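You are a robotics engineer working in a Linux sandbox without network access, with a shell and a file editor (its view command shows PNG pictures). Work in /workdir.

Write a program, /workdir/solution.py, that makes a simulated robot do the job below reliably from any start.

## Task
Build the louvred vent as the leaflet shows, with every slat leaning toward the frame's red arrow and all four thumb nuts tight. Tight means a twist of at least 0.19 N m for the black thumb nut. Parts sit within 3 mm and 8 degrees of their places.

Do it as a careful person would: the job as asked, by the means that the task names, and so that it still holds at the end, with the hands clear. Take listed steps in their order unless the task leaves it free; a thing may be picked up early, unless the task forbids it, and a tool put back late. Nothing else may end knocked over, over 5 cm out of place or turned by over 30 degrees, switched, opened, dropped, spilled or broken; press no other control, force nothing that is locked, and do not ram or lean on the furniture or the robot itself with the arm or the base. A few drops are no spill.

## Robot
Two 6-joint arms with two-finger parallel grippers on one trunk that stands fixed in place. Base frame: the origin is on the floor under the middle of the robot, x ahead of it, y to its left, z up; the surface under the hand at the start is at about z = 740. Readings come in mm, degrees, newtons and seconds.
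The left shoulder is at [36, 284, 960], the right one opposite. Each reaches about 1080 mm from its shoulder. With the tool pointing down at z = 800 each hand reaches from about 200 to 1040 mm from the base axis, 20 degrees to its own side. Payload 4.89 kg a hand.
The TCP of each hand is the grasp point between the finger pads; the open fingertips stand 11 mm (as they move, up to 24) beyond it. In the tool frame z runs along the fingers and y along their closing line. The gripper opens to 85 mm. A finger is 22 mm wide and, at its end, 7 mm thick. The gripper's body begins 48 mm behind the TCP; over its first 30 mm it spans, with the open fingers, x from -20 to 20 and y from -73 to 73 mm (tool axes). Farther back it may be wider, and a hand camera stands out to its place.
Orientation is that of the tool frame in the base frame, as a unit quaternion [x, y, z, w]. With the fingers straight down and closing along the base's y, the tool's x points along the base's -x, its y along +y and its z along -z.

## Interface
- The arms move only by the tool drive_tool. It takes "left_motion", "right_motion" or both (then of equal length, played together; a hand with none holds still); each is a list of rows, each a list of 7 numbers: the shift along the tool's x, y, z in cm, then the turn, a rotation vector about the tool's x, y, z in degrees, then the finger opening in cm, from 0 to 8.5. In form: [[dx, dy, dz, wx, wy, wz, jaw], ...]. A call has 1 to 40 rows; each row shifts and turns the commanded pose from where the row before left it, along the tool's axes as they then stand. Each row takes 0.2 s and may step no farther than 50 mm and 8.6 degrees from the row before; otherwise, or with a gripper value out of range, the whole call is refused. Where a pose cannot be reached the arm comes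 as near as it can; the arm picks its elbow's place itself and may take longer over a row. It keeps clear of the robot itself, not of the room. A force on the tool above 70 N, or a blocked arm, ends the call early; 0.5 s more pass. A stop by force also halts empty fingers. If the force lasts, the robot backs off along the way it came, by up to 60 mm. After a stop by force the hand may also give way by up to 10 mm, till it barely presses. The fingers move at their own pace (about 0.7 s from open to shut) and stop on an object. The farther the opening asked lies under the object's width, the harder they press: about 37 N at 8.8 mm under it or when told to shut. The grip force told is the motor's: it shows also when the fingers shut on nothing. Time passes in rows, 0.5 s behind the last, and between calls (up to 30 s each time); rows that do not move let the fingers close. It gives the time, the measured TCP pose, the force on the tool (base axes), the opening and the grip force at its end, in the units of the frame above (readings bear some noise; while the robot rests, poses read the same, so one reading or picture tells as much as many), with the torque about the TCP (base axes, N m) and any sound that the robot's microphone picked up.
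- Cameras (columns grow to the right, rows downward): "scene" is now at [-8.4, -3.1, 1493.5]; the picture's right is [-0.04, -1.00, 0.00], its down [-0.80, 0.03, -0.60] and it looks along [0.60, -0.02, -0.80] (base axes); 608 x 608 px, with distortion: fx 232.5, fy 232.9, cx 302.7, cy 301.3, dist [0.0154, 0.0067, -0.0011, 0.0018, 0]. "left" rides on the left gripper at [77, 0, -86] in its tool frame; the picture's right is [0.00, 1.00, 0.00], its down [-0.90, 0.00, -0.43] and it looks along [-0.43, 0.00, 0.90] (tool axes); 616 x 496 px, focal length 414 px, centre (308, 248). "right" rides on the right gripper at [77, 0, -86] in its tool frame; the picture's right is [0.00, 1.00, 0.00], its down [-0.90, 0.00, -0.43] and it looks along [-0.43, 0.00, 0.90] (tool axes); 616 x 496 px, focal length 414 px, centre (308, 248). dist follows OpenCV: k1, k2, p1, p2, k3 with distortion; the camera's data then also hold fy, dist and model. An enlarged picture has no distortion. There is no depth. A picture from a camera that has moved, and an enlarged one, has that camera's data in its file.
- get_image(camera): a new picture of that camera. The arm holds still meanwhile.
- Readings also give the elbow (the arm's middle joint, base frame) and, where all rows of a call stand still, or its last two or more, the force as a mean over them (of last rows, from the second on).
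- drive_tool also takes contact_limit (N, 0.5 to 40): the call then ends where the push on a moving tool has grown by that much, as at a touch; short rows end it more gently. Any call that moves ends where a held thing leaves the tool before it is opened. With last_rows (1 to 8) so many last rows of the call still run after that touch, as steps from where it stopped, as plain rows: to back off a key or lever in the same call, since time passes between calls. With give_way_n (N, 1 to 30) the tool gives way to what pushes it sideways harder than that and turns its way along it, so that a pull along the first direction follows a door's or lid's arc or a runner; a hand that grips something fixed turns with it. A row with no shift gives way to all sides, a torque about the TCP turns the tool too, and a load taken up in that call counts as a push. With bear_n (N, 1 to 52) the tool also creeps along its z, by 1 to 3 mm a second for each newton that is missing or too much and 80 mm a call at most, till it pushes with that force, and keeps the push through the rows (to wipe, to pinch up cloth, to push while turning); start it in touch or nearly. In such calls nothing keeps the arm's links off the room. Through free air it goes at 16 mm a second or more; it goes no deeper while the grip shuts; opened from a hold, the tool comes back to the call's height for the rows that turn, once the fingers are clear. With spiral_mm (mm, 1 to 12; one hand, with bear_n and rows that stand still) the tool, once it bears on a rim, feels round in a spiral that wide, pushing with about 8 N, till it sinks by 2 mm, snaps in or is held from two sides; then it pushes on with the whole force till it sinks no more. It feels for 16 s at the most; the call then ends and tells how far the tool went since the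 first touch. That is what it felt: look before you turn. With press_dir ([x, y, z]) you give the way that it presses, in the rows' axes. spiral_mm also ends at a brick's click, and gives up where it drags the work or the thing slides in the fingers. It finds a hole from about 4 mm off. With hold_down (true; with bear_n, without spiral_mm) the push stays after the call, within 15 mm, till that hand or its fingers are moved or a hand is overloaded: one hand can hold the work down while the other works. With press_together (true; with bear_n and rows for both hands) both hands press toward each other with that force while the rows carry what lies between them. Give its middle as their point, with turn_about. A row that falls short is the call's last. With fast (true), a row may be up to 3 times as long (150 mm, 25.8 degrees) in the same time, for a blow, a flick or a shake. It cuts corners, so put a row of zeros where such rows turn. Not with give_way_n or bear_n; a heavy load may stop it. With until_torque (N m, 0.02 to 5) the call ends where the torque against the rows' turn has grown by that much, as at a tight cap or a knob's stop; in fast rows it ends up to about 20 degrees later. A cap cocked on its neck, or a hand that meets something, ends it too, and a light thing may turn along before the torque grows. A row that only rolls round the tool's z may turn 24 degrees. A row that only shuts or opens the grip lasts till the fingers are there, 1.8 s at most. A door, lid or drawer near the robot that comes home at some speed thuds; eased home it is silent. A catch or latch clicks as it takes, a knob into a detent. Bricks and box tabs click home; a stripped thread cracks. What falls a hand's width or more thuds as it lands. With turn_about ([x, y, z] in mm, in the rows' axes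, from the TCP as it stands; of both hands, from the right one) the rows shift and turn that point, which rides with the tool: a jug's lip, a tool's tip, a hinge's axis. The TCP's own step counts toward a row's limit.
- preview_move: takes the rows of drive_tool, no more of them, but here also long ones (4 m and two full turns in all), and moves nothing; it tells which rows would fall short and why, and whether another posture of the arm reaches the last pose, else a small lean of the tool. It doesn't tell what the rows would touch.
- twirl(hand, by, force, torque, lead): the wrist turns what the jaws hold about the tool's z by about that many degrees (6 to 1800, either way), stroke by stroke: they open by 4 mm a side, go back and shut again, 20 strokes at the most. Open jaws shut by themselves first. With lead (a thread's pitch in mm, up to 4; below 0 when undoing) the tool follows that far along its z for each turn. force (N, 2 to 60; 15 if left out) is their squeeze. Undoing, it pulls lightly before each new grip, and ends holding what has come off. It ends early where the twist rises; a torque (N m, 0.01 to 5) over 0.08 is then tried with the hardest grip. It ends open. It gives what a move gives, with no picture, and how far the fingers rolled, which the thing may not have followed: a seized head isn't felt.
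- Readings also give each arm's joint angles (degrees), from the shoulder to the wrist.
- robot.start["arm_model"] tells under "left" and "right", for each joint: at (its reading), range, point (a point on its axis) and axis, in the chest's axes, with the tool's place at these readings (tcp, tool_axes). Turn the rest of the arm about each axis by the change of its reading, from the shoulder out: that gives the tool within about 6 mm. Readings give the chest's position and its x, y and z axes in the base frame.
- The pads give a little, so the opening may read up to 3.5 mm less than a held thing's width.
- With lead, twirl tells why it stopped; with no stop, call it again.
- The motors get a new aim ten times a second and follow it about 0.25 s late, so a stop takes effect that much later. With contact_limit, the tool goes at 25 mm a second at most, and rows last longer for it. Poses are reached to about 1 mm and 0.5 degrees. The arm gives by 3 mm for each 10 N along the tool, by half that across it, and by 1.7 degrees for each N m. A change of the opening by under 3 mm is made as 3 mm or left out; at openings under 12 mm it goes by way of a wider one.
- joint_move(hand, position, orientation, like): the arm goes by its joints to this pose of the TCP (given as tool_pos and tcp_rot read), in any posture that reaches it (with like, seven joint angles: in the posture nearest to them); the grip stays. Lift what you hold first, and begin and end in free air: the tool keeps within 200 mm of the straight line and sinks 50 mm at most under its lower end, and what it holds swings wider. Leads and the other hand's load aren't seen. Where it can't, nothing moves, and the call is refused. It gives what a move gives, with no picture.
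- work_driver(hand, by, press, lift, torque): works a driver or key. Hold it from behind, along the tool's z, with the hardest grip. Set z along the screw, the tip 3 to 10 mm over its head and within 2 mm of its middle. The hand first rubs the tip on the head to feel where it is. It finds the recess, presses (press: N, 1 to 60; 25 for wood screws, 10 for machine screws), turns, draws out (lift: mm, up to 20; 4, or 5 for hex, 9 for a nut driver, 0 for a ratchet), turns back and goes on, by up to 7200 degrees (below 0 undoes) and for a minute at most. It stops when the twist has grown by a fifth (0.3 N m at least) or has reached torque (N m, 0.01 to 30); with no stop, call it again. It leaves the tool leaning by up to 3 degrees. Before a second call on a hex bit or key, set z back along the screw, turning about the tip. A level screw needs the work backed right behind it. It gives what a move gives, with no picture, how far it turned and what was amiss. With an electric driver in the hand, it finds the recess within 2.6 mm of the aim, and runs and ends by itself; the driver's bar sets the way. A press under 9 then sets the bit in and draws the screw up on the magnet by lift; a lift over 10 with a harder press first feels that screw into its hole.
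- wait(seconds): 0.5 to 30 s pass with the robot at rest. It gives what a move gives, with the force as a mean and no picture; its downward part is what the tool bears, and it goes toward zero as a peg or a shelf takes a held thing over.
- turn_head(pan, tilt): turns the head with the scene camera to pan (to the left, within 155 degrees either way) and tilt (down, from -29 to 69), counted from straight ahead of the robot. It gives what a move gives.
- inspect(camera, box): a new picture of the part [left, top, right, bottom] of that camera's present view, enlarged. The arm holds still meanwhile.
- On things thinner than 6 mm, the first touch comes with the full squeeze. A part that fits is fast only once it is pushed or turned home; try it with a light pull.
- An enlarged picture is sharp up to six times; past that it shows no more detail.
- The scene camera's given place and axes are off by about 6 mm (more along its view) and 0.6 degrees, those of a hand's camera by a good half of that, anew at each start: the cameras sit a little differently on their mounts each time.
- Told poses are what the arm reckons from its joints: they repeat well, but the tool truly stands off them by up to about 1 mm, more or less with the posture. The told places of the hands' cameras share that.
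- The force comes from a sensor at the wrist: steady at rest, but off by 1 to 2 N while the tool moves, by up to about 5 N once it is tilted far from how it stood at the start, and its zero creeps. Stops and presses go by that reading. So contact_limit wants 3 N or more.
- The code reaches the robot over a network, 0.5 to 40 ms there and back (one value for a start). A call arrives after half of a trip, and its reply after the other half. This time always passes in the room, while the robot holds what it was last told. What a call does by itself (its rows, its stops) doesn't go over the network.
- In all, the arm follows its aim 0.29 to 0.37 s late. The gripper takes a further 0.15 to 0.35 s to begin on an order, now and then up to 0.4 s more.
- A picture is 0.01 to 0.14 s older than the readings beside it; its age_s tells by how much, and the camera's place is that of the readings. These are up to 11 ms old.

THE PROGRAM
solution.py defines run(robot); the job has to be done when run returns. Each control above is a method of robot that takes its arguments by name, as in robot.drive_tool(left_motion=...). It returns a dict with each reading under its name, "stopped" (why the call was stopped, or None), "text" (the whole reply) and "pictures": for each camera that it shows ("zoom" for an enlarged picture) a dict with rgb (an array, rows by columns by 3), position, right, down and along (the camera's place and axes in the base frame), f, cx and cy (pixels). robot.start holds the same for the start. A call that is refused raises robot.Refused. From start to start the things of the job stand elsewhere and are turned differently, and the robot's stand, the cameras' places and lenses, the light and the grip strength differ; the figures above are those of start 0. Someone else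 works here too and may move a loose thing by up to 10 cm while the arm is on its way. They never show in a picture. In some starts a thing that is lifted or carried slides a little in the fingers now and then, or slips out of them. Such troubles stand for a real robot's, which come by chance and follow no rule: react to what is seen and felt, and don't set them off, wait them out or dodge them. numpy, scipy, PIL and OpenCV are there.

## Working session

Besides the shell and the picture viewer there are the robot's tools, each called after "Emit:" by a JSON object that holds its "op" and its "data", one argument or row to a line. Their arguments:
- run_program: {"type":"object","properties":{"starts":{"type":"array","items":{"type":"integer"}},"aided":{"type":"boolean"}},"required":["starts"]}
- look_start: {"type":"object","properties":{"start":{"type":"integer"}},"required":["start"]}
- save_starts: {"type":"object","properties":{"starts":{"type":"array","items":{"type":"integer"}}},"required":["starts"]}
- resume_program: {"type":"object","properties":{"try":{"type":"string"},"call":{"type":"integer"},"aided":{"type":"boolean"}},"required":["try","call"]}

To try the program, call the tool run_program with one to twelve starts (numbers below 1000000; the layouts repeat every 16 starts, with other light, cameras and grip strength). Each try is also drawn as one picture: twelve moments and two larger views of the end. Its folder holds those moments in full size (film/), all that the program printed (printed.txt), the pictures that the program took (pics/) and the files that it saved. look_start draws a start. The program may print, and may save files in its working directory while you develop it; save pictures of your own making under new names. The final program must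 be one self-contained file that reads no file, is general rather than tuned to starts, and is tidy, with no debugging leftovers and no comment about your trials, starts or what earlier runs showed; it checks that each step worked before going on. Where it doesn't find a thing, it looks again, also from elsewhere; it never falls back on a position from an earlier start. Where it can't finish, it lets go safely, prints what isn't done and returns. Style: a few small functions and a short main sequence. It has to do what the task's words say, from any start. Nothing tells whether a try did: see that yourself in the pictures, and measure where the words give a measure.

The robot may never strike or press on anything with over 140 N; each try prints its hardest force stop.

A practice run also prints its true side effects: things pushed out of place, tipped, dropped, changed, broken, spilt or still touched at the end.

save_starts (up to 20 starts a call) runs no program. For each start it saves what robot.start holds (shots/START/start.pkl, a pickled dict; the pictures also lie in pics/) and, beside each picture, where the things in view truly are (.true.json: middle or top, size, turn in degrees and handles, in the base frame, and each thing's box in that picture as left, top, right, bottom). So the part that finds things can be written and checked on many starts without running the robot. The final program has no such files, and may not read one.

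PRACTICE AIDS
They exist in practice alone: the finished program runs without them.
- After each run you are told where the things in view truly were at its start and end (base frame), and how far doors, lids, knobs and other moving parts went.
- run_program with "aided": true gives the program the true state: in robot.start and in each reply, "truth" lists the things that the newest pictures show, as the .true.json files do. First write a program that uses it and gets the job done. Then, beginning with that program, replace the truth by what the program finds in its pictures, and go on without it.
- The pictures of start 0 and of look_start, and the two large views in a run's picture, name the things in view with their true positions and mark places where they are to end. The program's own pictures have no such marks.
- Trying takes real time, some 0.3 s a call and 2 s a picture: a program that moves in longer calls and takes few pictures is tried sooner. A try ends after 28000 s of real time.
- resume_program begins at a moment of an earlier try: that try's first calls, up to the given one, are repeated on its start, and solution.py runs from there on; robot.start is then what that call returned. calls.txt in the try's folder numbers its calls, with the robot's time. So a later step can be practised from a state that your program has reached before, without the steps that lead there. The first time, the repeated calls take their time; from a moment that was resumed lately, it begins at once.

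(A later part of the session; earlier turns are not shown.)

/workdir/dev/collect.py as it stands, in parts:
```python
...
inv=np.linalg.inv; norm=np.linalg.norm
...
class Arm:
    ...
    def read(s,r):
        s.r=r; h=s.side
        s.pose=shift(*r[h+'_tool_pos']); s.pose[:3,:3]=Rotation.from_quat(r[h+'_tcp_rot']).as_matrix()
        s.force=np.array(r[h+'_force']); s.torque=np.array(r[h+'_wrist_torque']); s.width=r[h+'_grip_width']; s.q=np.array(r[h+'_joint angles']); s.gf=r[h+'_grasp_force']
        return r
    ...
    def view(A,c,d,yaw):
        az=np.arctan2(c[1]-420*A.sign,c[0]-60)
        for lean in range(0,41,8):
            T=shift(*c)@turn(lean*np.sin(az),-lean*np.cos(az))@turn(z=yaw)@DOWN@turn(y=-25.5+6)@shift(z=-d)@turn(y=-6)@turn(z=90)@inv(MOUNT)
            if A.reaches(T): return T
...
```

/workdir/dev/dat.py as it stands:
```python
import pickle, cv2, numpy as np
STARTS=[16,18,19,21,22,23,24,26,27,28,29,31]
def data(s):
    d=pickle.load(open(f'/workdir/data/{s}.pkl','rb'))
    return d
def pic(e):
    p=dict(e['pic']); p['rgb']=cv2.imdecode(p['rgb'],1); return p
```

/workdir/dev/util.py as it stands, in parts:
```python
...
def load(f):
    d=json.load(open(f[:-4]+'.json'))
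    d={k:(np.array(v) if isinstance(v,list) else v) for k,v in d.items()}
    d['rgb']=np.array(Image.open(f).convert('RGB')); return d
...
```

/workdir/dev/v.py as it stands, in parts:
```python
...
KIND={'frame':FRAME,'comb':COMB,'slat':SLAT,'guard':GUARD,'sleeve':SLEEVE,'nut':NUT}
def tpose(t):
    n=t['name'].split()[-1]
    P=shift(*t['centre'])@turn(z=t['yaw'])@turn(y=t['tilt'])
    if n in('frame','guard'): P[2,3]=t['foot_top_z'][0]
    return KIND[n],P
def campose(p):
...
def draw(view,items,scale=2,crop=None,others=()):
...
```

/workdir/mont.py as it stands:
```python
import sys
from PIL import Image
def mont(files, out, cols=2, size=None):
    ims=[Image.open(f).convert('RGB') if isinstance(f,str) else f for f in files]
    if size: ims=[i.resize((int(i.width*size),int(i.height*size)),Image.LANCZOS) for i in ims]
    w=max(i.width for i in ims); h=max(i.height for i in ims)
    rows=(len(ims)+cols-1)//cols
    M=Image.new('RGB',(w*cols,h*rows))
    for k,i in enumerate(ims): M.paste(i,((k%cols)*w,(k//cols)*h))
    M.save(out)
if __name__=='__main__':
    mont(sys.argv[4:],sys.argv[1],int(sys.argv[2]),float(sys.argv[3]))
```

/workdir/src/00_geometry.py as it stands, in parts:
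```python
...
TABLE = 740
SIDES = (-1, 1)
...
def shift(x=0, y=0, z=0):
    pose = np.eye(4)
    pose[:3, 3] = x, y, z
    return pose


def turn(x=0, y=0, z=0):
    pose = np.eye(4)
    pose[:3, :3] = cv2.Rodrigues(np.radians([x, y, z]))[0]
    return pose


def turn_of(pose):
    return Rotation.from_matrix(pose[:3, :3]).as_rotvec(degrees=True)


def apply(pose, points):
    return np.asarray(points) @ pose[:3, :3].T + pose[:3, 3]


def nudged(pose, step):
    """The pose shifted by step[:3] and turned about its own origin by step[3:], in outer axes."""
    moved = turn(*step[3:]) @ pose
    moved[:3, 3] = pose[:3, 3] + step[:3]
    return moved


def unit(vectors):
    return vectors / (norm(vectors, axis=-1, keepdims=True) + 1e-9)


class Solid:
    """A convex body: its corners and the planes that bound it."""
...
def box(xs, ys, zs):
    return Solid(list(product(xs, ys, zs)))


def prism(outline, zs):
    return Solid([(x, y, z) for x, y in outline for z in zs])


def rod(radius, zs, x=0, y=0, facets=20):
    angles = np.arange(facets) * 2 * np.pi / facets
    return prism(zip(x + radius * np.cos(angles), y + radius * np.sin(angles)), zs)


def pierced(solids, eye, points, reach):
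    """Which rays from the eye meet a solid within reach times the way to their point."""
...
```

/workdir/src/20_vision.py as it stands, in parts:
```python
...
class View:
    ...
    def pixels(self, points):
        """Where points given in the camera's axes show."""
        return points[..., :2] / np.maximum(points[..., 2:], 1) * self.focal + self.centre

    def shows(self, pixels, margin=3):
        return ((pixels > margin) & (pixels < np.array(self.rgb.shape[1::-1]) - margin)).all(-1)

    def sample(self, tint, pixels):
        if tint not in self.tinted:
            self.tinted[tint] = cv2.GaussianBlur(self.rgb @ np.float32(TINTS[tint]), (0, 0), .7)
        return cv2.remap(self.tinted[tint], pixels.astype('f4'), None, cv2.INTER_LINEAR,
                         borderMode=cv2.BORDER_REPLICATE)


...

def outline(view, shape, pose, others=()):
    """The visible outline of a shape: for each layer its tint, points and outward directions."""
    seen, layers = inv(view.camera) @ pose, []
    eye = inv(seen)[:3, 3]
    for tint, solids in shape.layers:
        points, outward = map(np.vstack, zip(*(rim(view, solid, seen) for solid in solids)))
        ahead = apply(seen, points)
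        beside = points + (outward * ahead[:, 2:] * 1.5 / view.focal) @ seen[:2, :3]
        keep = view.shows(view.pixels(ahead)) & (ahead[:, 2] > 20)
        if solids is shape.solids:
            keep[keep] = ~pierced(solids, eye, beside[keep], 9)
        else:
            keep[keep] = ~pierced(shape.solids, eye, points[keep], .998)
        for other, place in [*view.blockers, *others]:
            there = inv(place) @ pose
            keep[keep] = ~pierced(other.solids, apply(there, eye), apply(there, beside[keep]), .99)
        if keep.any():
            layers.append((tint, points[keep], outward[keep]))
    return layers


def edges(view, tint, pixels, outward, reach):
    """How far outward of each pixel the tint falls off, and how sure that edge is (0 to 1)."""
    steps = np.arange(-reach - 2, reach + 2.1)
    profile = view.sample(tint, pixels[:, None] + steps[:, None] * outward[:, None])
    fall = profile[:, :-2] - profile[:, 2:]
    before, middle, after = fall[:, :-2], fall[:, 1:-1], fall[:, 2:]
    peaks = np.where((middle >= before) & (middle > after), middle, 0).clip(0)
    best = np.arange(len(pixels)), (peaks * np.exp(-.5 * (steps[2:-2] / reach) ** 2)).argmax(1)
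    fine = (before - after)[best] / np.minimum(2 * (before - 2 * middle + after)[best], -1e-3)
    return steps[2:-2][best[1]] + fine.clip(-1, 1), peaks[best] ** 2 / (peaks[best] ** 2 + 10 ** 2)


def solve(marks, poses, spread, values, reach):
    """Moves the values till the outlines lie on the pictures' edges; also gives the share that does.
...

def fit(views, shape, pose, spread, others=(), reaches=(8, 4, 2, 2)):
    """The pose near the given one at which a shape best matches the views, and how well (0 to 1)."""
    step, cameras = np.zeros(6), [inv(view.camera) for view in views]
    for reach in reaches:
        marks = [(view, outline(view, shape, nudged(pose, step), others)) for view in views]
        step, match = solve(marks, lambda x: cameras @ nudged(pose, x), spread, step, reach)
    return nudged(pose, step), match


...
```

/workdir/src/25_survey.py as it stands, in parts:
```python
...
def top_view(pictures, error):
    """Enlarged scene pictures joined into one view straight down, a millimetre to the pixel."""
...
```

View /workdir/tmp/a.png

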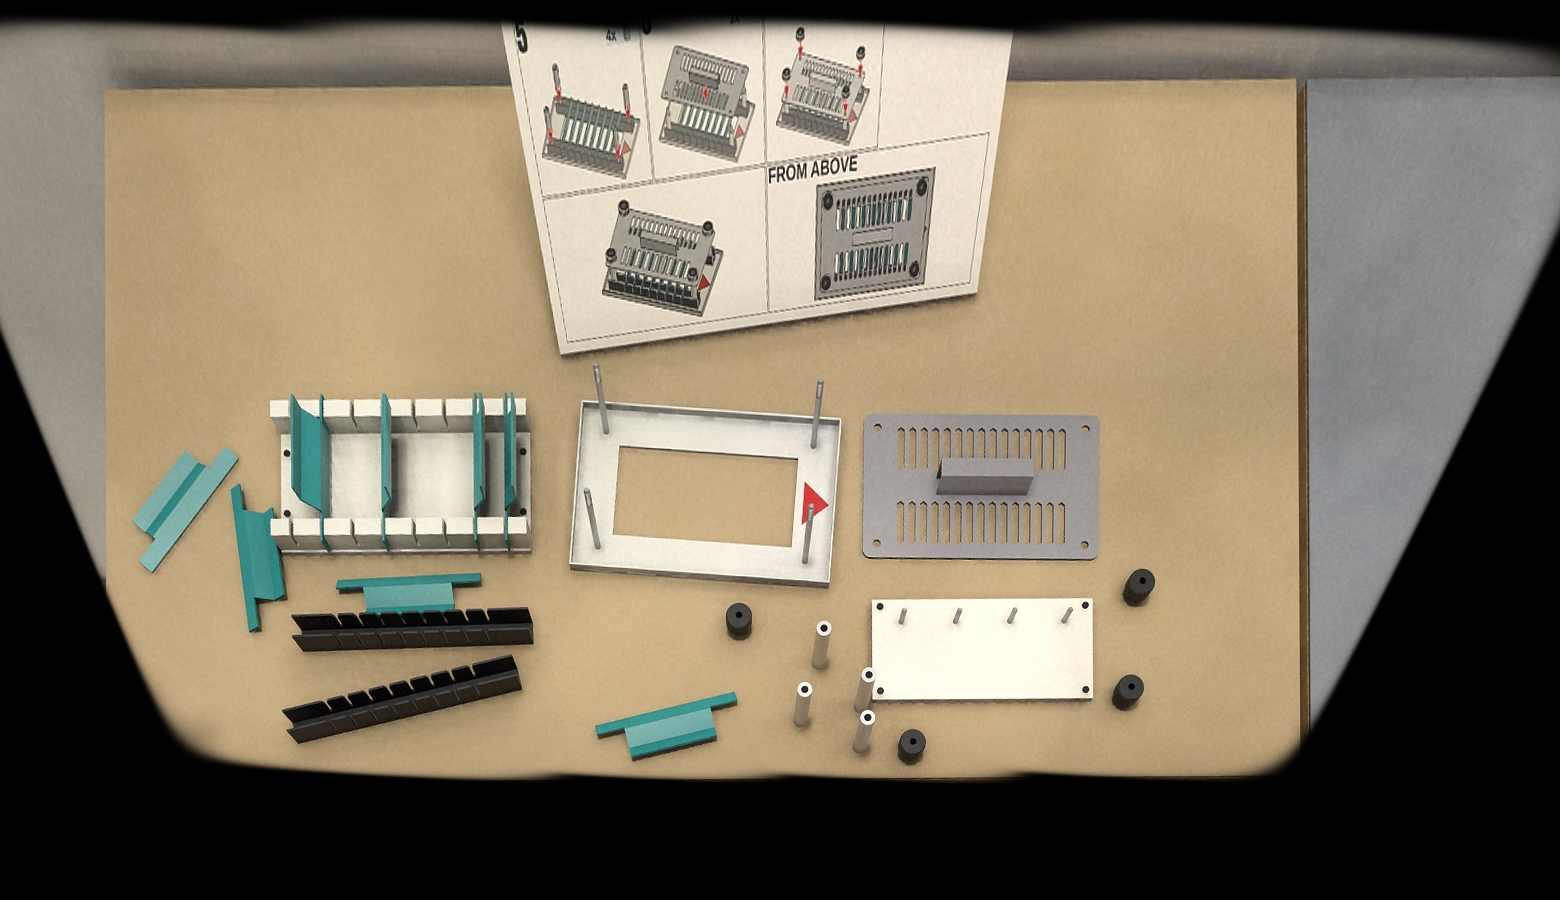

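```bash
cd /workdir && python - <<'EOF'
s=open('src/00_geometry.py').read()
a=s.index('def nudged'); b=s.index('def unit')
s=s[:a]+'''def motion(step):
    return shift(*step[:3]) @ turn(*step[3:])


def level(pose):
    """Upright axes at a pose's origin, with y along the heading of the pose's y."""
    return shift(*pose[:3, 3]) @ turn(z=np.degrees(np.arctan2(-pose[0, 1], pose[1, 1])))


'''+s[b:]
open('src/00_geometry.py','w').write(s)
EOF
cat > src/10_shapes.py <<'EOF'
# ---------------------------------------------------------------- shapes

# Mixes of red, green and blue in which a colour stands out. Metal may stand out either way.
TINTS = {'teal': (-1, .5, .5), 'dark': (-.5, -.4, -.1), 'pale': (-1, 0, 1.3), 'red': (1, -1, 0),
         'grey': (-1.2, 0, 1.2), 'bright': (0, .3, .7), 'metal': (-1, 0, 1.3)}
STUDS = [(104 * i, 58 * j) for i, j in ((-1, -1), (1, 1), (1, -1), (-1, 1))]
SLOTS = (np.arange(8) - 3.5) * 20.7


class Shape:
    """A rigid kind of thing. Its body and each mark on it is a tint with convex solids.

    rests lists how it may lie, as a turn about its y and a height. It looks alike every period degrees.
    """

    def __init__(self, name, body, *marks, rests=((0, 0),), period=180):
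        self.name, self.solids, self.layers, self.period = name, body[1], (body, *marks), period
        self.rests = [shift(z=TABLE + height) @ turn(y=tilt) for tilt, height in rests]
        self.corners = np.vstack([solid.corners for solid in self.solids])
        self.radius = norm(self.corners, axis=1).max()


def frame_shape():
    studs, tray = [rod(3, (2, 62), x, y, 10) for x, y in STUDS], []
    for s in SIDES:
        tray += [box((-130, 130), (45 * s, 82 * s), (0, 2)), box((90 * s, 130 * s), (-82, 82), (0, 2)),
                 box((-130, 130), (80 * s, 82 * s), (0, 7)), box((128 * s, 130 * s), (-82, 82), (0, 7))]
    arrow = prism([(124, 0), (98, 22), (98, -22)], (2, 2.3))
    return Shape('frame', ('pale', tray), ('red', [arrow]), ('metal', studs), period=360)


def comb_shape():
    body = [box((-11, 11), (-116, 116), (-10, -8))]
    for wall in (-11, -9), (9, 11):
        body.append(box(wall, (-116, 116), (-10, -4)))
        for a, b in zip([-116, *(SLOTS + 1.2)], [*(SLOTS - 1.2), 116]):
            top = [(a + 1.7 * (a > -116), 10), (b - 1.7 * (b < 116), 10)]
            body.append(Solid([(x, y, z) for y, z in [*product((a, b), (-5, 8)), *top] for x in wall]))
    holes = [rod(3.5, (-8, -7.9), 0, 104 * s) for s in SIDES]
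    return Shape('comb', ('dark', body), ('bright', holes), rests=[(0, 10), (90, 11), (180, 10)])


def slat_shape():
    blade = Solid([(6 * s + .6 * t, y, 8 * s - .45 * t) for s, t, y in product(SIDES, SIDES, (-44, 44))])
    foot, tab = box((-6.75, -5.25), (-72, 72), (-20, -8)), box((5.25, 6.75), (-44, 44), (8, 20))
    return Shape('slat', ('teal', [foot, blade, tab]), period=360,
                 rests=[(66.4, 3.4), (-113.6, 3.4), (3, 29), (40, 12), (18, 18)])


def guard_shape():
    plate = prism([(x * i, y * j) for x, y in ((64, 118), (69.7, 115.7), (72, 110))
                   for i, j in product(SIDES, SIDES)], (0, 2))
    holes = [rod(4, (2, 2.1), y, x) for x, y in STUDS]
    return Shape('guard', ('grey', [plate, box((-9, 9), (-45, 45), (2, 22))]), ('metal', holes))


def rack_shape():
    rails = [box((50 * s, 66 * s), (-125, 125), (0, 21)) for s in SIDES]
    screws = [rod(3.5, (6, 6.1), 30 * i, 119 * j) for i, j in product(SIDES, SIDES)]
    return Shape('rack', ('pale', [box((-68, 68), (-125, 125), (0, 6)), *rails]), ('dark', screws))


def plate_shape():
    screws = [rod(3.5, (4, 4.1), 42 * i, 102 * j) for i, j in product(SIDES, SIDES)]
    pins = [rod(2.5, (4, 18), 28, y, 10) for y in (-82.5, -27.5, 27.5, 82.5)]
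    return Shape('pin plate', ('pale', [box((-50, 50), (-110, 110), (0, 4))]), ('dark', screws), ('dark', pins),
                 period=360)


def finger_tip(width):
    """How far the fingertips stand beyond the TCP at an opening."""
    return np.sqrt(57.5 ** 2 - (width / 2 - 5.7) ** 2) - 33.2


def pads_shape(width):
    rounded = [(6 + 5 * np.cos(a), 5 * np.sin(a) - 4.5) for a in np.radians(range(0, 91, 30))]
    return Shape('pads', ('dark', [
        Solid([(i * x, s * (width / 2 + y), finger_tip(width) + z)
               for x, z in [(11, -37), *rounded] for i in SIDES for y in (0, 6.7)]) for s in SIDES]))


def hand_shape(width):
    tip, inner, body = finger_tip(width), width / 2, []
    for s in SIDES:
        body.append(Solid([(x, s * (inner + y), tip - z) for x in (-7.5, 7.5)
                           for y, z in ((6, 6), (11.5, 6), (14, 14), (14, 38), (6, 38))]))
        body.append(Solid([(i * x, s * y, z) for i in SIDES for x, y, z in
                           ((14, inner + 2, tip - 40), (14, inner + 14, tip - 38), (14, inner + 34, tip - 48),
                            (20, 73, -60), (20, 60, -80), (20, inner / 2, -80))]))
    return Shape('hand', ('dark', body))


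FRAME, COMB, SLAT, GUARD = frame_shape(), comb_shape(), slat_shape(), guard_shape()
SLEEVE = Shape('sleeve', ('metal', [rod(7, (-23, 23))]), ('bright', [rod(7, (23 * s, 23.1 * s)) for s in SIDES]),
               ('dark', [rod(3.5, (23 * s, 23.1 * s)) for s in SIDES]), rests=[(0, 23), (90, 7)], period=0)
NUT = Shape('nut', ('dark', [rod(13, (-2, 8)), rod(8, (-8, -2))]),
            ('dark', [rod(3.35, (8 * s, 8.1 * s)) for s in SIDES]),
            rests=[(0, 8), (90, 13), (180, 8), (50, 11.3)], period=0)
RACK, PLATE = rack_shape(), plate_shape()
LEAFLET = Shape('leaflet', ('pale', [box((0, 4), (-210, 210), (0, 320))]), rests=[(35, 3)], period=360)


EOF
python - <<'EOF'
s=open('/workdir/src/20_vision.py').read()
s=s.replace('''    def shows(self''','''    def point(self, pixel, height):
        """The point at a height that shows at a pixel."""
        ray = self.camera[:3, :3] @ [*(pixel - self.centre) / self.focal, 1]
        return self.camera[:3, 3] + ray * (height - self.camera[2, 3]) / ray[2]

    def shows(self''')
s=s.replace('''    fall = profile[:, :-2] - profile[:, 2:]
''','''    fall = profile[:, :-2] - profile[:, 2:]
    fall = abs(fall) if tint == 'metal' else fall
''')
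s=s.replace('''        if solids is shape.solids:
            keep[keep] = ~pierced(solids, eye, beside[keep], 9)
        else:
''','''        if solids is shape.solids:
            keep[keep] = ~pierced(solids, eye, beside[keep], 9)
        else:
''')
a=s.index('def fit('); b=s.index('MOUNT =')
s=s[:a]+'''def fit(views, shape, pose, spread, others=(), pivot=None, reaches=(8, 4, 2, 2)):
    """The pose near the given one at which a shape best matches the views, and how well (0 to 1).

    spread says how far it may shift along and turn about the axes of the pivot.
    """
    pivot = level(pose) if pivot is None else pivot
    step, rest, cameras = np.zeros(6), inv(pivot) @ pose, [inv(view.camera) @ pivot for view in views]
    for reach in reaches:
        marks = [(view, outline(view, shape, pivot @ motion(step) @ rest, others)) for view in views]
        step, match = solve(marks, lambda x: cameras @ motion(x) @ rest, spread, step, reach)
    return pivot @ motion(step) @ rest, match


def silhouette(view, solids, pose, corner=(0, 0), size=None, scale=1):
    """The part of a window of the picture that the solids cover."""
    seen, mask = inv(view.camera) @ pose, np.zeros(size or view.rgb.shape[:2], 'u1')
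    for solid in solids:
        flat = (view.pixels(apply(seen, solid.corners)) - corner) / scale
        cv2.fillConvexPoly(mask, cv2.convexHull(np.int32(flat * 16)), 1, shift=4)
    return mask


def edge_sources(view, tint, corner, size, scale):
    """A window whose sum over an area is the length of that area's border at which the tint falls off."""
    grid = np.arange(size * 2) * scale / 2 - scale / 4
    window = view.sample(tint, np.dstack(np.meshgrid(grid, grid)) + corner)
    down, right = np.gradient(cv2.resize(cv2.GaussianBlur(window, (0, 0), 1.5), (size, size)))
    steepness = np.sqrt(down ** 2 + right ** 2 + 8 ** 2)
    return -np.gradient(down / steepness, axis=0) - np.gradient(right / steepness, axis=1)


def slide(view, shape, poses, margin):
    """Slides each pose sideways by up to margin mm to where it suits the picture; the best come first."""
    middle = apply(inv(view.camera), poses[0][:3, 3])
    zoom = view.focal / middle[2]
    scale = max(1, zoom * shape.radius / 45)
    half, slack = int(1.25 * shape.radius * zoom / scale) + 2, int(margin * zoom / scale) + 1
    centre, found = view.pixels(middle), []
    sources = {tint: edge_sources(view, tint, centre - (half + slack) * scale, 2 * (half + slack), scale)
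               for tint, _ in shape.layers}
    for pose in poses:
        eye, total = apply(inv(pose), view.camera[:3, 3]), 0
        for tint, solids in shape.layers:
            if solids is not shape.solids:
                hidden = pierced(shape.solids, eye, np.array([solid.corners.mean(0) for solid in solids]), .999)
                solids = [solid for solid, gone in zip(solids, hidden) if not gone]
            mask = silhouette(view, solids, pose, centre - half * scale, (2 * half, 2 * half), scale).astype('f4')
            along = cv2.matchTemplate(sources[tint], mask, cv2.TM_CCORR)
            total += (abs(along) if tint == 'metal' else along) - .3 * np.hypot(*np.gradient(mask)).sum()
        _, score, _, best = cv2.minMaxLoc(total)
        pixel = view.pixels(apply(inv(view.camera), pose[:3, 3])) + (np.array(best) - slack) * scale
        found.append((score, shift(*view.point(pixel, pose[2, 3]) - pose[:3, 3]) @ pose))
    return [pose for _, pose in sorted(found, key=lambda entry: -entry[0])]


'''+s[b:]
open('/workdir/src/20_vision.py','w').write(s)
s=open('/workdir/src/25_survey.py').read()
s=s.replace("0, 1e-6","0, 1e-20")
s+='''

class Thing:
    def __init__(self, shape, pose):
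        self.shape, self.pose = shape, pose

    def __iter__(self):
        return iter((self.shape, self.pose))


def colour_masks(view):
    """Where the table is, and for each shape the pixels on it whose colour hints at that shape."""
    red, green, blue = np.moveaxis(cv2.GaussianBlur(view.rgb, (0, 0), 1), 2, 0)
    wood = (abs(blue / (red + 1) - .65) < .09) & (abs(green / (red + 1) - .87) < .06) & (red > 100)
    contours, _ = cv2.findContours(cv2.erode(np.uint8(wood), np.ones((5, 5))), cv2.RETR_EXTERNAL,
                                   cv2.CHAIN_APPROX_SIMPLE)
    table = cv2.fillConvexPoly(np.zeros(wood.shape, 'u1'), cv2.convexHull(max(contours, key=cv2.contourArea)), 1) > 0
    teal = green + blue > 2 * red + 50
    dark, white = (green < 85) & ~teal, (blue > 165) & ~teal & ~wood
    masks = {LEAFLET: white, FRAME: red > green + 70, RACK: white, PLATE: white, COMB: dark, NUT: dark, SLAT: teal,
             GUARD: (blue > .87 * red) & ~teal & ~dark, SLEEVE: ~wood & ~teal}
    return table, {shape: mask & table for shape, mask in masks.items()}


def guesses(view, shape, pixel):
    """The ways in which a shape may lie with its origin at a pixel."""
    poses = []
    for rest in shape.rests:
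        x, y, _ = view.point(pixel, rest[2, 3])
        span = shape.period if abs(rest[2, 2]) > .9999 else 360
        count = max(1, round(span * shape.radius / 350))
        poses += [shift(x, y) @ turn(z=yaw) @ rest for yaw in np.arange(count) * span / count]
    return poses


def best_guess(view, shape, pixel, others):
    """The pose near a pixel that explains most of the picture's edges, and its match."""
    def worth(entry):
        return (entry[1] - .4) * sum(len(points) for _, points, _ in outline(view, shape, entry[0], others))

    lean = 10 if shape in (SLAT, LEAFLET) else .3
    poses = slide(view, shape, guesses(view, shape, pixel), shape.radius + 5)[:3 * len(shape.rests)]
    return max((fit([view], shape, pose, (9, 9, lean / 5, lean / 10, lean, 9), others, reaches=(6, 3, 2))
                for pose in poses), key=worth)


def cover(view, thing, margin=4):
    mask = silhouette(view, [solid for _, solids in thing.shape.layers for solid in solids], thing.pose)
    return cv2.dilate(mask, np.ones((2 * margin + 1,) * 2)) > 0


# For each shape: how many there are, the least patch of its colour (mm2) and the least match.
WANTED = {LEAFLET: (1, 20000, .4), FRAME: (1, 150, .5), RACK: (1, 2000, .4), PLATE: (1, 5000, .5),
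          GUARD: (1, 8000, .5), COMB: (2, 1500, .5), NUT: (4, 150, .5), SLAT: (8, 250, .5), SLEEVE: (4, 15, .5)}


def search(view, things):
    """Adds to the things those that the view shows besides them."""
    _, masks = colour_masks(view)
    for shape, (count, patch, least) in WANTED.items():
        count -= sum(thing.shape is shape for thing in things)
        free, found = masks[shape].copy(), []
        for thing in things:
            bare = masks[thing.shape] if thing.shape in (RACK, PLATE) else True
            free &= ~(cover(view, thing) & bare)
        while count > 0:
            _, labels, stats, _ = cv2.connectedComponentsWithStats(np.uint8(free))
            if len(stats) < 2 or stats[1:, 4].max() < patch:
                break
            blob = labels == stats[1:, 4].argmax() + 1
            spots = np.argwhere(blob)[:, ::-1]
            pixel = spots[norm(spots - spots.mean(0), axis=1).argmin()]
            pose, match = best_guess(view, shape, pixel, things)
            thing = Thing(shape, pose)
            thing.match = match
            explained = cover(view, thing) & free
            if DEBUG: print('   ', shape.name, pixel, len(spots), pose[:3, 3], round(match, 2), explained.sum())
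            if match > least and explained.sum() >= patch:
                found.append((match, thing))
                free &= ~explained
            else:
                free &= ~blob
        things += [thing for _, thing in sorted(found, key=lambda entry: -entry[0])[:max(count, 0)]]
DEBUG = False
'''
open('/workdir/src/25_survey.py','w').write(s)
s=open('/workdir/dev/v.py').read()
s=s.replace("    return KIND[n],P","    if n in('comb','guard'): P=P@turn(z=90)\n    return KIND[n],P")
s+='''
def nudged(pose,step):
    m=turn(*step[3:])@pose; m[:3,3]=pose[:3,3]+step[:3]; return m
def desc(shape,P):
    r=inv(level(P))@P
    return '%-7s %s yaw %6.1f tilt %6.1f pitch %5.1f'%(shape.name,P[:3,3].round(1),turn_of(level(P))[2],np.degrees(np.arctan2(r[0,2],r[2,2])),np.degrees(np.arcsin(r[2,1])))
'''
open('/workdir/dev/v.py','w').write(s)
EOF
cat > dev/t9.py <<'EOF'
from v import *
import v as V
E=pickle.load(open('tmp/errors.pkl','rb'))
S=[int(a) for a in sys.argv[1:]] or STARTS; V.DEBUG=len(S)==1
for s in S:
    d=data(s); v=top_view([pic(e) for e in d['log'] if e['tag']=='zoom'],E[s])
    t=time.time(); things=[]; search(v,things); print(s,len(things),'%.1fs'%(time.time()-t))
    T=[tpose(t) for t in d['things']]
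    for th in things:
        c=[(norm(P[:3,3]-th.pose[:3,3]),norm(turn_of(inv(P)@th.pose)) if k is SLAT else np.degrees(np.arccos(min(1,abs(P[:3,2]@th.pose[:3,2]))))) for k,P in T if k is th.shape]
        e=np.array(min(c)) if c else None
        if len(S)==1 or th.match<.62 or (e is not None and (e[0]>2.5 or e[1]>6)) or th.shape is LEAFLET or (th.shape in(NUT,COMB) and th.pose[2,2]<.9): print('  ',desc(*th),'%.2f'%th.match,e)
    draw(v,things,1).save(f'tmp/top{s}.png')
    pickle.dump([(t.shape.name,t.pose) for t in things],open(f'tmp/found{s}.pkl','wb'))
EOF
python dev/t9.py 23
```

```text
    leaflet [915 226] 68398 [ 833.26 -183.12  743.98] 0.87 71799
    leaflet [839 504] 23251 [ 680.06 -115.18  743.1 ] 0.16 9721
    leaflet [1126  687] 20831 [ 677.12 -102.15  742.94] 0.05 3758
    frame [949 545] 562 [ 637.71 -128.96  740.01] 0.72 562
    rack [1126  687] 20831 [ 640.6  -503.31  740.  ] 0.32 4644
    rack [609 524] 5722 [677.09 165.13 740.  ] 0.66 16997
    pin plate [1126  687] 20831 [ 506.13 -410.98  740.  ] 0.71 20777
    guard [1248  435] 22354 [ 746.81 -533.93  740.  ] 0.88 22354
    comb [516 624] 8467 [560.84 195.31 750.  ] 0.9 8467
    comb [560 701] 7665 [560.84 195.31 750.  ] 0.9 0
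    comb [497 575] 1975 [560.84 195.31 750.  ] 0.9 0
    comb [1145  784] 1691 [ 378.46 -442.06  751.  ] 0.56 1149
    nut [560 701] 7665 [485.19 135.8  751.3 ] 0.36 832
    nut [497 575] 1975 [607.34 198.68 751.3 ] 0.46 501
    nut [1145  784] 1691 [ 386.61 -413.06  751.3 ] 0.27 222
    nut [884 785] 936 [ 389.54 -179.33  751.3 ] 0.29 193
    nut [655 784] 809 [392.15  41.41 751.3 ] 0.28 187
    nut [992 738] 748 [ 443.97 -273.86  748.  ] 0.75 748
    nut [1130  667] 740 [ 512.24 -411.36  748.  ] 0.68 740
    nut [1196  615] 580 [ 558.32 -474.58  753.  ] 0.54 580
    nut [639 453] 180 [722.44  58.54 753.  ] 0.42 97
    nut [627 483] 170 [699.6   82.17 753.  ] 0.4 170
    nut [794 435] 156 [737.95 -82.52 748.  ] 0.35 156
    slat [332 533] 4822 [659.65 382.9  743.28] 0.91 4822
    slat [798 734] 4615 [455.18 -83.68 743.42] 0.92 4615
    slat [853 435] 3781 [ 747.6  -139.84  743.27] 0.9 3781
    slat [486 487] 2394 [675.68 143.9  768.99] 0.85 1188
    slat [486 487] 2394 [675.68 143.9  768.99] 0.85 0
    slat [657 485] 1358 [733.6   83.47 769.04] 0.87 1264
    slat [657 485] 1358 [733.6   83.47 769.04] 0.87 0
    slat [532 486] 1093 [675.56 143.9  769.02] 0.85 0
    sleeve [561 701] 7798 [486.   144.38 747.  ] 0.3 1362
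    sleeve [505 528] 6492 [629.03 191.91 747.  ] 0 575
    sleeve [650 520] 3764 [694.29  54.83 747.  ] 0.43 513
    sleeve [1145  784] 1698 [ 405.58 -433.82  747.  ] 0.26 343
    sleeve [582 474] 1652 [708.41 149.5  747.  ] 0.44 0
    sleeve [445 457] 1132 [746.48 270.24 747.  ] 0.81 535
    sleeve [884 785] 936 [ 424.24 -137.71  747.  ] 0.29 0
    sleeve [1087  727] 821 [ 463.52 -356.81  747.  ] 0.36 256
    sleeve [655 784] 809 [415.1  86.2 747. ] 0.19 267
    sleeve [445 463] 626 [746.48 270.24 747.  ] 0.81 0
    sleeve [485 540] 249 [650.14 220.97 747.  ] 0.36 234
    sleeve [946 669] 222 [ 486.79 -218.21  763.  ] 0.6 222
    sleeve [794 647] 218 [510.41 -75.51 763.  ] 0.61 218
    sleeve [1212  643] 87 [ 518.15 -485.29  763.  ] 0.36 133
    sleeve [1157  644] 85 [ 544.99 -415.89  747.  ] 0.33 113
    sleeve [1102  645] 82 [ 544.99 -361.17  747.  ] 0.34 133
    sleeve [1048  645] 74 [ 544.98 -324.6   747.  ] 0.36 101
    sleeve [835 640] 63 [ 520.53 -114.6   763.  ] 0.54 63
    sleeve [428 483] 49 [726.7  285.34 747.  ] 0.48 49
    sleeve [429 544] 47 [627.47 270.36 747.  ] 0.82 17
    sleeve [1230  632] 44 [ 518.15 -485.29  763.  ] 0.36 46
    sleeve [1024  719] 44 [ 423.79 -324.27  763.  ] 0.58 33
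    sleeve [1024  719] 44 [ 423.79 -324.27  763.  ] 0.58 0
    sleeve [1230  717] 43 [ 479.47 -509.97  747.  ] 0.33 46
    sleeve [1095  626] 41 [ 544.97 -361.15  747.  ] 0.34 35
    sleeve [1024  635] 41 [ 544.98 -324.58  747.  ] 0.36 42
    sleeve [476 429] 39 [746.46 263.59 747.  ] 0.7 8
    sleeve [792 438] 38 [748.79 -90.29 747.  ] 0.34 38
    sleeve [429 543] 37 [627.47 270.36 747.  ] 0.82 0
    sleeve [908 426] 21 [ 757.24 -184.36  747.  ] 0.24 25
23 18 104.6s
   leaflet [ 833.3 -183.1  744. ] yaw    1.9 tilt   29.8 pitch  -0.2 0.87 None
   frame   [ 637.7 -129.   740. ] yaw  -88.5 tilt   -0.1 pitch   0.0 0.72 [0.71 0.06]
   rack    [677.1 165.1 740. ] yaw    0.1 tilt    0.6 pitch  -0.0 0.66 None
   pin plate [ 506.1 -411.   740. ] yaw    0.0 tilt    0.1 pitch   0.0 0.71 None
   guard   [ 746.8 -533.9  740. ] yaw   75.8 tilt    0.0 pitch   0.0 0.88 [0.2  0.01]
   comb    [560.8 195.3 750. ] yaw   -1.8 tilt   -0.0 pitch  -0.0 0.90 [0.35 0.01]
   nut     [ 444.  -273.9  748. ] yaw   -0.1 tilt    0.0 pitch   0.0 0.75 None
   nut     [ 512.2 -411.4  748. ] yaw    0.0 tilt    0.0 pitch   0.0 0.68 None
   nut     [ 558.3 -474.6  753. ] yaw  -26.0 tilt   90.0 pitch  -0.0 0.54 None
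   slat    [455.2 -83.7 743.4] yaw  -14.5 tilt   65.9 pitch  -0.1 0.92 [0.69 0.52]
   slat    [659.7 382.9 743.3] yaw   69.8 tilt   66.6 pitch   0.1 0.91 [0.98 0.69]
   slat    [ 747.6 -139.8  743.3] yaw -174.8 tilt   66.0 pitch  -0.1 0.90 [0.95 0.19]
   slat    [733.6  83.5 769. ] yaw  -90.2 tilt    3.5 pitch  -0.1 0.87 [0.76 0.58]
   slat    [675.7 143.9 769. ] yaw  -90.3 tilt    1.6 pitch   0.0 0.85 [1.13 1.44]
   sleeve  [627.5 270.4 747. ] yaw   86.6 tilt   90.0 pitch  -0.0 0.82 [366.09  90.  ]
   sleeve  [746.5 270.2 747. ] yaw  -89.8 tilt   90.0 pitch  -0.0 0.81 [419.6  90. ]
   sleeve  [510.4 -75.5 763. ] yaw    0.0 tilt    0.0 pitch  -0.0 0.61 [0.63 0.  ]
   sleeve  [ 486.8 -218.2  763. ] yaw   -0.0 tilt    0.0 pitch  -0.0 0.60 [0.82 0.  ]
```

```bash
cd /workdir && python - <<'EOF'
s=open('src/20_vision.py').read()
s=s.replace('''    eye = inv(seen)[:3, 3]
    for tint''','''    eye = inv(seen)[:3, 3]
    others = [*view.blockers, *(other for other in others if may_overlap(view, (shape, pose), other))]
    for tint''')
s=s.replace("for other, place in [*view.blockers, *others]:","for other, place in others:")
s=s.replace('''def outline(''','''def may_overlap(view, *pair):
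    rays = [pose[:3, 3] - view.camera[:3, 3] for _, pose in pair]
    return norm(unit(rays[0]) - unit(rays[1])) < sum(shape.radius / norm(ray) for (shape, _), ray in zip(pair, rays))


def outline(''')
s=s.replace("def edge_sources(view, tint, corner, size, scale):","def edge_sources(view, tint, corner, size, scale, within):")
s=s.replace('''    window = view.sample(tint, np.dstack(np.meshgrid(grid, grid)) + corner)
    down, right = np.gradient(cv2.resize(cv2.GaussianBlur(window, (0, 0), 1.5), (size, size)))
    steepness = np.sqrt(down ** 2 + right ** 2 + 8 ** 2)
    return -np.gradient(down / steepness, axis=0) - np.gradient(right / steepness, axis=1)
''','''    grid = np.float32(np.dstack(np.meshgrid(grid, grid)) + corner)
    down, right = np.gradient(cv2.resize(cv2.GaussianBlur(view.sample(tint, grid), (0, 0), 1.5), (size, size)))
    gain = 1 / np.sqrt(down ** 2 + right ** 2 + 8 ** 2)
    if within is not None:
        gain *= cv2.remap(within, grid[::2, ::2], None, cv2.INTER_NEAREST)
    return -np.gradient(down * gain, axis=0) - np.gradient(right * gain, axis=1)
''')
s=s.replace("def slide(view, shape, poses, margin):","def slide(view, shape, poses, margin, within=None):").replace("2 * (half + slack), scale)","2 * (half + slack), scale, within)")
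open('src/20_vision.py','w').write(s)
s=open('src/10_shapes.py').read()
s=s.replace("'metal': (-1, 0, 1.3)","'metal': (-1.3, 0, 1.8)").replace("rests=[(35, 3)]","rests=[(30, 4)]")
open('src/10_shapes.py','w').write(s)
s=open('src/25_survey.py').read()
a=s.index("def colour_masks")
s=s[:a]+'''def colour_masks(view):
    """The table's pixels and, among them, those of each colour."""
    red, green, blue = np.moveaxis(cv2.GaussianBlur(view.rgb, (0, 0), 1), 2, 0)
    brown = (blue < .76 * red - 3) & (green > .7 * red)
    contours, _ = cv2.findContours(cv2.erode(np.uint8(brown & (red > 140)), np.ones((5, 5))), cv2.RETR_EXTERNAL,
                                   cv2.CHAIN_APPROX_SIMPLE)
    table = cv2.fillConvexPoly(np.zeros(red.shape, 'u1'), cv2.convexHull(max(contours, key=cv2.contourArea)), 1) > 0
    teal = green + blue > 2.3 * red + 25
    plain, dark = ~teal & ~brown, green < 85
    masks = {'table': table, 'teal': teal, 'red': red > green + 70, 'plain': plain, 'dark': plain & dark,
             'white': plain & (blue > 165), 'grey': plain & ~dark & (blue > .87 * red) & (green < 190)}
    return {colour: mask & table for colour, mask in masks.items()}


def guesses(view, shape, pixel):
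    """The ways in which a shape may lie with its origin at a pixel."""
    poses = []
    for rest in shape.rests:
        x, y, _ = view.point(pixel, rest[2, 3])
        span = shape.period if abs(rest[2, 2]) > .9999 else 360
        count = max(1, round(span * min(shape.radius, 120) / 380))
        poses += [shift(x, y) @ turn(z=yaw) @ rest for yaw in np.arange(count) * span / count]
    return poses


def best_guess(view, shape, blob, others):
    """The pose that explains most of the edges around a patch of pixels, and its match."""
    def worth(entry):
        return (entry[1] - .4) * sum(len(points) for _, points, _ in outline(view, shape, entry[0], others))

    spots = np.argwhere(blob)[:, ::-1]
    poses = guesses(view, shape, spots[norm(spots - spots.mean(0), axis=1).argmin()])
    poses = slide(view, shape, poses, shape.radius + 5, None if shape is FRAME else grown(blob, 8))
    lean = 10 if shape in (SLAT, LEAFLET) else .3
    return max((fit([view], shape, pose, (9, 9, lean / 5, lean / 10, lean, 9), others, reaches=(6, 3, 2))
                for pose in poses[:1 + len(shape.rests)]), key=worth)


def grown(mask, margin):
    return cv2.dilate(np.uint8(mask), np.ones((2 * margin + 1,) * 2))


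def cover(view, thing, layers):
    return grown(silhouette(view, [solid for _, solids in layers for solid in solids], thing.pose), 4) > 0


def unexplained(view, masks, shape, things):
    """The pixels of a shape's colour that the known things don't account for."""
    free = masks[WANTED[shape][1]].copy()
    for thing in things:
        backdrop = thing.shape in (FRAME, PLATE, GUARD) or thing.shape is RACK and shape in (COMB, SLAT)
        free &= ~cover(view, thing, thing.shape.layers) | backdrop & (masks['dark'] | masks['teal'])
        free &= ~cover(view, thing, thing.shape.layers[1:])
    return free


def largest_patch(mask):
    _, labels = cv2.connectedComponents(grown(mask, 2))
    return mask & (labels == np.bincount(labels[mask], minlength=1).argmax())


# For each shape: how many there are, its colour, the least patch of that (mm2) and the least match.
WANTED = {LEAFLET: (1, 'white', 30000, .4), FRAME: (1, 'red', 150, .5), GUARD: (1, 'grey', 8000, .5),
          PLATE: (1, 'white', 8000, .5), RACK: (1, 'white', 2500, .45), COMB: (2, 'dark', 2200, .6),
          SLAT: (8, 'teal', 250, .55), NUT: (4, 'dark', 250, .45), SLEEVE: (4, 'plain', 20, .5)}


def search(view, things):
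    """Adds to the things those that the view shows besides them."""
    masks = colour_masks(view)
    for shape, (count, _, patch, least) in WANTED.items():
        count -= sum(thing.shape is shape for thing in things)
        if count <= 0:
            continue
        free, found = unexplained(view, masks, shape, things), []
        while (blob := largest_patch(free)).sum() >= patch:
            pose, match = best_guess(view, shape, blob, things)
            thing = Thing(shape, pose)
            thing.match = match
            explained = cover(view, thing, shape.layers) & free
            if DEBUG: print('   ', shape.name, blob.sum(), pose[:3, 3], round(match, 2), explained.sum())
            if match > least and explained.sum() >= patch:
                found.append((match, thing))
                blob = explained
            free &= ~blob
        things += [thing for _, thing in sorted(found, key=lambda entry: -entry[0])[:count]]
DEBUG = False
'''
open('src/25_survey.py','w').write(s)
EOF
python -m cProfile -o tmp/prof dev/t9.py 23; python -c "
import pstats; pstats.Stats('tmp/prof').sort_stats('tottime').print_stats(10)" | tail -16
```

```text
    leaflet 70323 [ 832.73 -183.1   744.47] 0.88 71265
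    frame 562 [ 637.7  -128.96  740.01] 0.75 562
    guard 22354 [ 746.81 -533.93  740.  ] 0.9 22354
    guard 9556 [643.54 113.2  740.  ] 0.35 7141
    pin plate 20831 [ 506.13 -410.98  740.  ] 0.71 20777
    pin plate 13867 [676.76 150.29 740.  ] 0.37 11365
    rack 13867 [695.12 165.22 740.  ] 0.41 17043
    rack 2793 [677.09 165.12 740.  ] 0.66 3191
    comb 5239 [560.84 195.32 750.  ] 0.9 5239
    comb 5160 [485.05 152.87 750.  ] 0.89 5160
    slat 4775 [659.65 382.9  743.28] 0.91 4775
    slat 4551 [455.18 -83.69 743.41] 0.92 4551
    slat 3864 [ 747.54 -139.82  743.33] 0.9 3864
    slat 2359 [677.59 219.24 768.97] 0.66 2359
    slat 1296 [675.42  53.24 769.09] 0.84 1296
    slat 1228 [733.27  83.46 769.16] 0.87 1228
    slat 1124 [675.19 174.25 769.04] 0.86 1124
    slat 1121 [674.83 143.9  769.04] 0.86 1121
    nut 1210 [ 386.4  -413.71  751.3 ] 0.27 143
    nut 1007 [ 707.   -517.72  751.3 ] 0.37 552
    nut 740 [ 512.24 -411.36  748.  ] 0.68 740
    nut 568 [ 390.74 -160.6   751.3 ] 0.3 153
    nut 499 [ 443.97 -273.86  748.  ] 0.75 499
    nut 490 [395.6   89.52 751.3 ] 0.23 207
    nut 457 [ 558.2  -474.35  753.  ] 0.55 457
    sleeve 1223 [ 405.57 -433.87  747.  ] 0.25 168
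    sleeve 1007 [ 746.97 -541.72  747.  ] 0.82 117
    sleeve 886 [ 746.97 -541.72  747.  ] 0.82 0
    sleeve 568 [ 397.63 -122.96  747.  ] 0.33 310
    sleeve 490 [399.86  94.23 747.  ] 0.19 304
    sleeve 224 [ 486.79 -218.21  763.  ] 0.61 224
    sleeve 221 [510.42 -75.53 763.  ] 0.62 221
    sleeve 142 [ 423.78 -324.26  763.  ] 0.61 143
    sleeve 87 [ 520.54 -114.6   763.  ] 0.54 88
    sleeve 49 [ 781.85 -572.6   747.  ] 0.62 135
    sleeve 45 [ 766.31 -501.09  747.  ] 0.36 117
    sleeve 45 [ 755.84 -498.4   747.  ] 0.35 105
    sleeve 42 [ 778.81 -490.6   747.  ] 0.42 40
    sleeve 40 [ 745.08 -495.65  747.  ] 0.36 89
    sleeve 39 [ 803.79 -578.28  747.  ] 0.38 78
    sleeve 39 [ 792.3  -576.74  747.  ] 0.58 39
    sleeve 37 [ 759.59 -567.41  747.  ] 0.59 70
    sleeve 36 [ 789.95 -493.88  747.  ] 0.4 36
    sleeve 35 [ 733.46 -492.77  747.  ] 0.36 92
    sleeve 35 [ 722.35 -490.22  747.  ] 0.37 75
    sleeve 33 [ 711.44 -487.25  747.  ] 0.35 47
    sleeve 31 [ 800.95 -496.52  747.  ] 0.41 31
    sleeve 31 [ 726.37 -558.73  747.  ] 0.56 78
    sleeve 29 [ 811.92 -499.69  747.  ] 0.41 29
    sleeve 24 [ 823.1  -501.91  747.  ] 0.42 24
23 22 81.3s
   leaflet [ 832.7 -183.1  744.5] yaw    2.0 tilt   29.9 pitch  -0.1 0.88 None
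   frame   [ 637.7 -129.   740. ] yaw  -88.5 tilt   -0.1 pitch   0.0 0.75 [0.7  0.07]
   guard   [ 746.8 -533.9  740. ] yaw   75.8 tilt    0.0 pitch   0.0 0.90 [0.2  0.01]
   pin plate [ 506.1 -411.   740. ] yaw    0.0 tilt    0.1 pitch   0.0 0.71 None
   rack    [677.1 165.1 740. ] yaw    0.1 tilt    0.6 pitch  -0.0 0.66 None
   comb    [560.8 195.3 750. ] yaw  178.2 tilt    0.0 pitch   0.0 0.90 [0.36 0.02]
   comb    [485.1 152.9 750. ] yaw  162.1 tilt    0.0 pitch   0.0 0.89 [0.14 0.04]
   slat    [455.2 -83.7 743.4] yaw  -14.4 tilt   65.9 pitch   0.0 0.92 [0.69 0.45]
   slat    [659.7 382.9 743.3] yaw   69.8 tilt   66.6 pitch   0.1 0.91 [0.98 0.7 ]
   slat    [ 747.5 -139.8  743.3] yaw -174.8 tilt   66.0 pitch  -0.1 0.90 [0.88 0.2 ]
   slat    [733.3  83.5 769.2] yaw  -90.3 tilt    3.4 pitch  -0.1 0.87 [0.55 0.52]
   slat    [675.2 174.3 769. ] yaw  -90.2 tilt    0.3 pitch  -0.0 0.86 [1.27 2.69]
   slat    [674.8 143.9 769. ] yaw  -90.3 tilt    1.5 pitch  -0.0 0.86 [0.91 1.52]
   slat    [675.4  53.2 769.1] yaw  -90.4 tilt    4.2 pitch  -0.2 0.84 [0.49 1.27]
   slat    [677.6 219.2 769. ] yaw   90.3 tilt   -4.3 pitch   0.2 0.66 [3.42 7.3 ]
   nut     [ 444.  -273.9  748. ] yaw   -0.1 tilt    0.0 pitch   0.0 0.75 None
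   nut     [ 512.2 -411.4  748. ] yaw    0.0 tilt    0.0 pitch   0.0 0.68 None
   nut     [ 558.2 -474.3  753. ] yaw  -27.8 tilt   90.0 pitch  -0.0 0.55 None
   sleeve  [ 747.  -541.7  747. ] yaw  167.1 tilt   90.0 pitch  -0.0 0.82 [389.27  90.  ]
   sleeve  [510.4 -75.5 763. ] yaw   -0.0 tilt    0.0 pitch  -0.0 0.62 [0.63 0.  ]
   sleeve  [ 781.8 -572.6  747. ] yaw -106.4 tilt   90.0 pitch  -0.0 0.62 [435.45  90.  ]
   sleeve  [ 423.8 -324.3  763. ] yaw   -0.1 tilt   -0.0 pitch   0.0 0.61 [0.78 0.  ]
   Ordered by: internal time
   List reduced from 2466 to 10 due to restriction <10>

   ncalls  tottime  percall  cumtime  percall filename:lineno(function)
     7540   65.243    0.009   65.243    0.009 {matchTemplate}
       50    1.585    0.032   73.863    1.477 /workdir/src/20_vision.py:141(slide)
     7543    0.885    0.000    1.741    0.000 /workdir/src/00_geometry.py:73(pierced)
       20    0.840    0.042    0.840    0.042 {method 'encode' of 'ImagingEncoder' objects}
    44564    0.670    0.000    0.670    0.000 /workdir/src/20_vision.py:10(pixels)
    55656    0.631    0.000    0.647    0.000 /workdir/src/00_geometry.py:35(apply)
    57588    0.629    0.000    0.629    0.000 {method 'reduce' of 'numpy.ufunc' objects}
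     9568    0.469    0.000    0.469    0.000 {Rodrigues}
```

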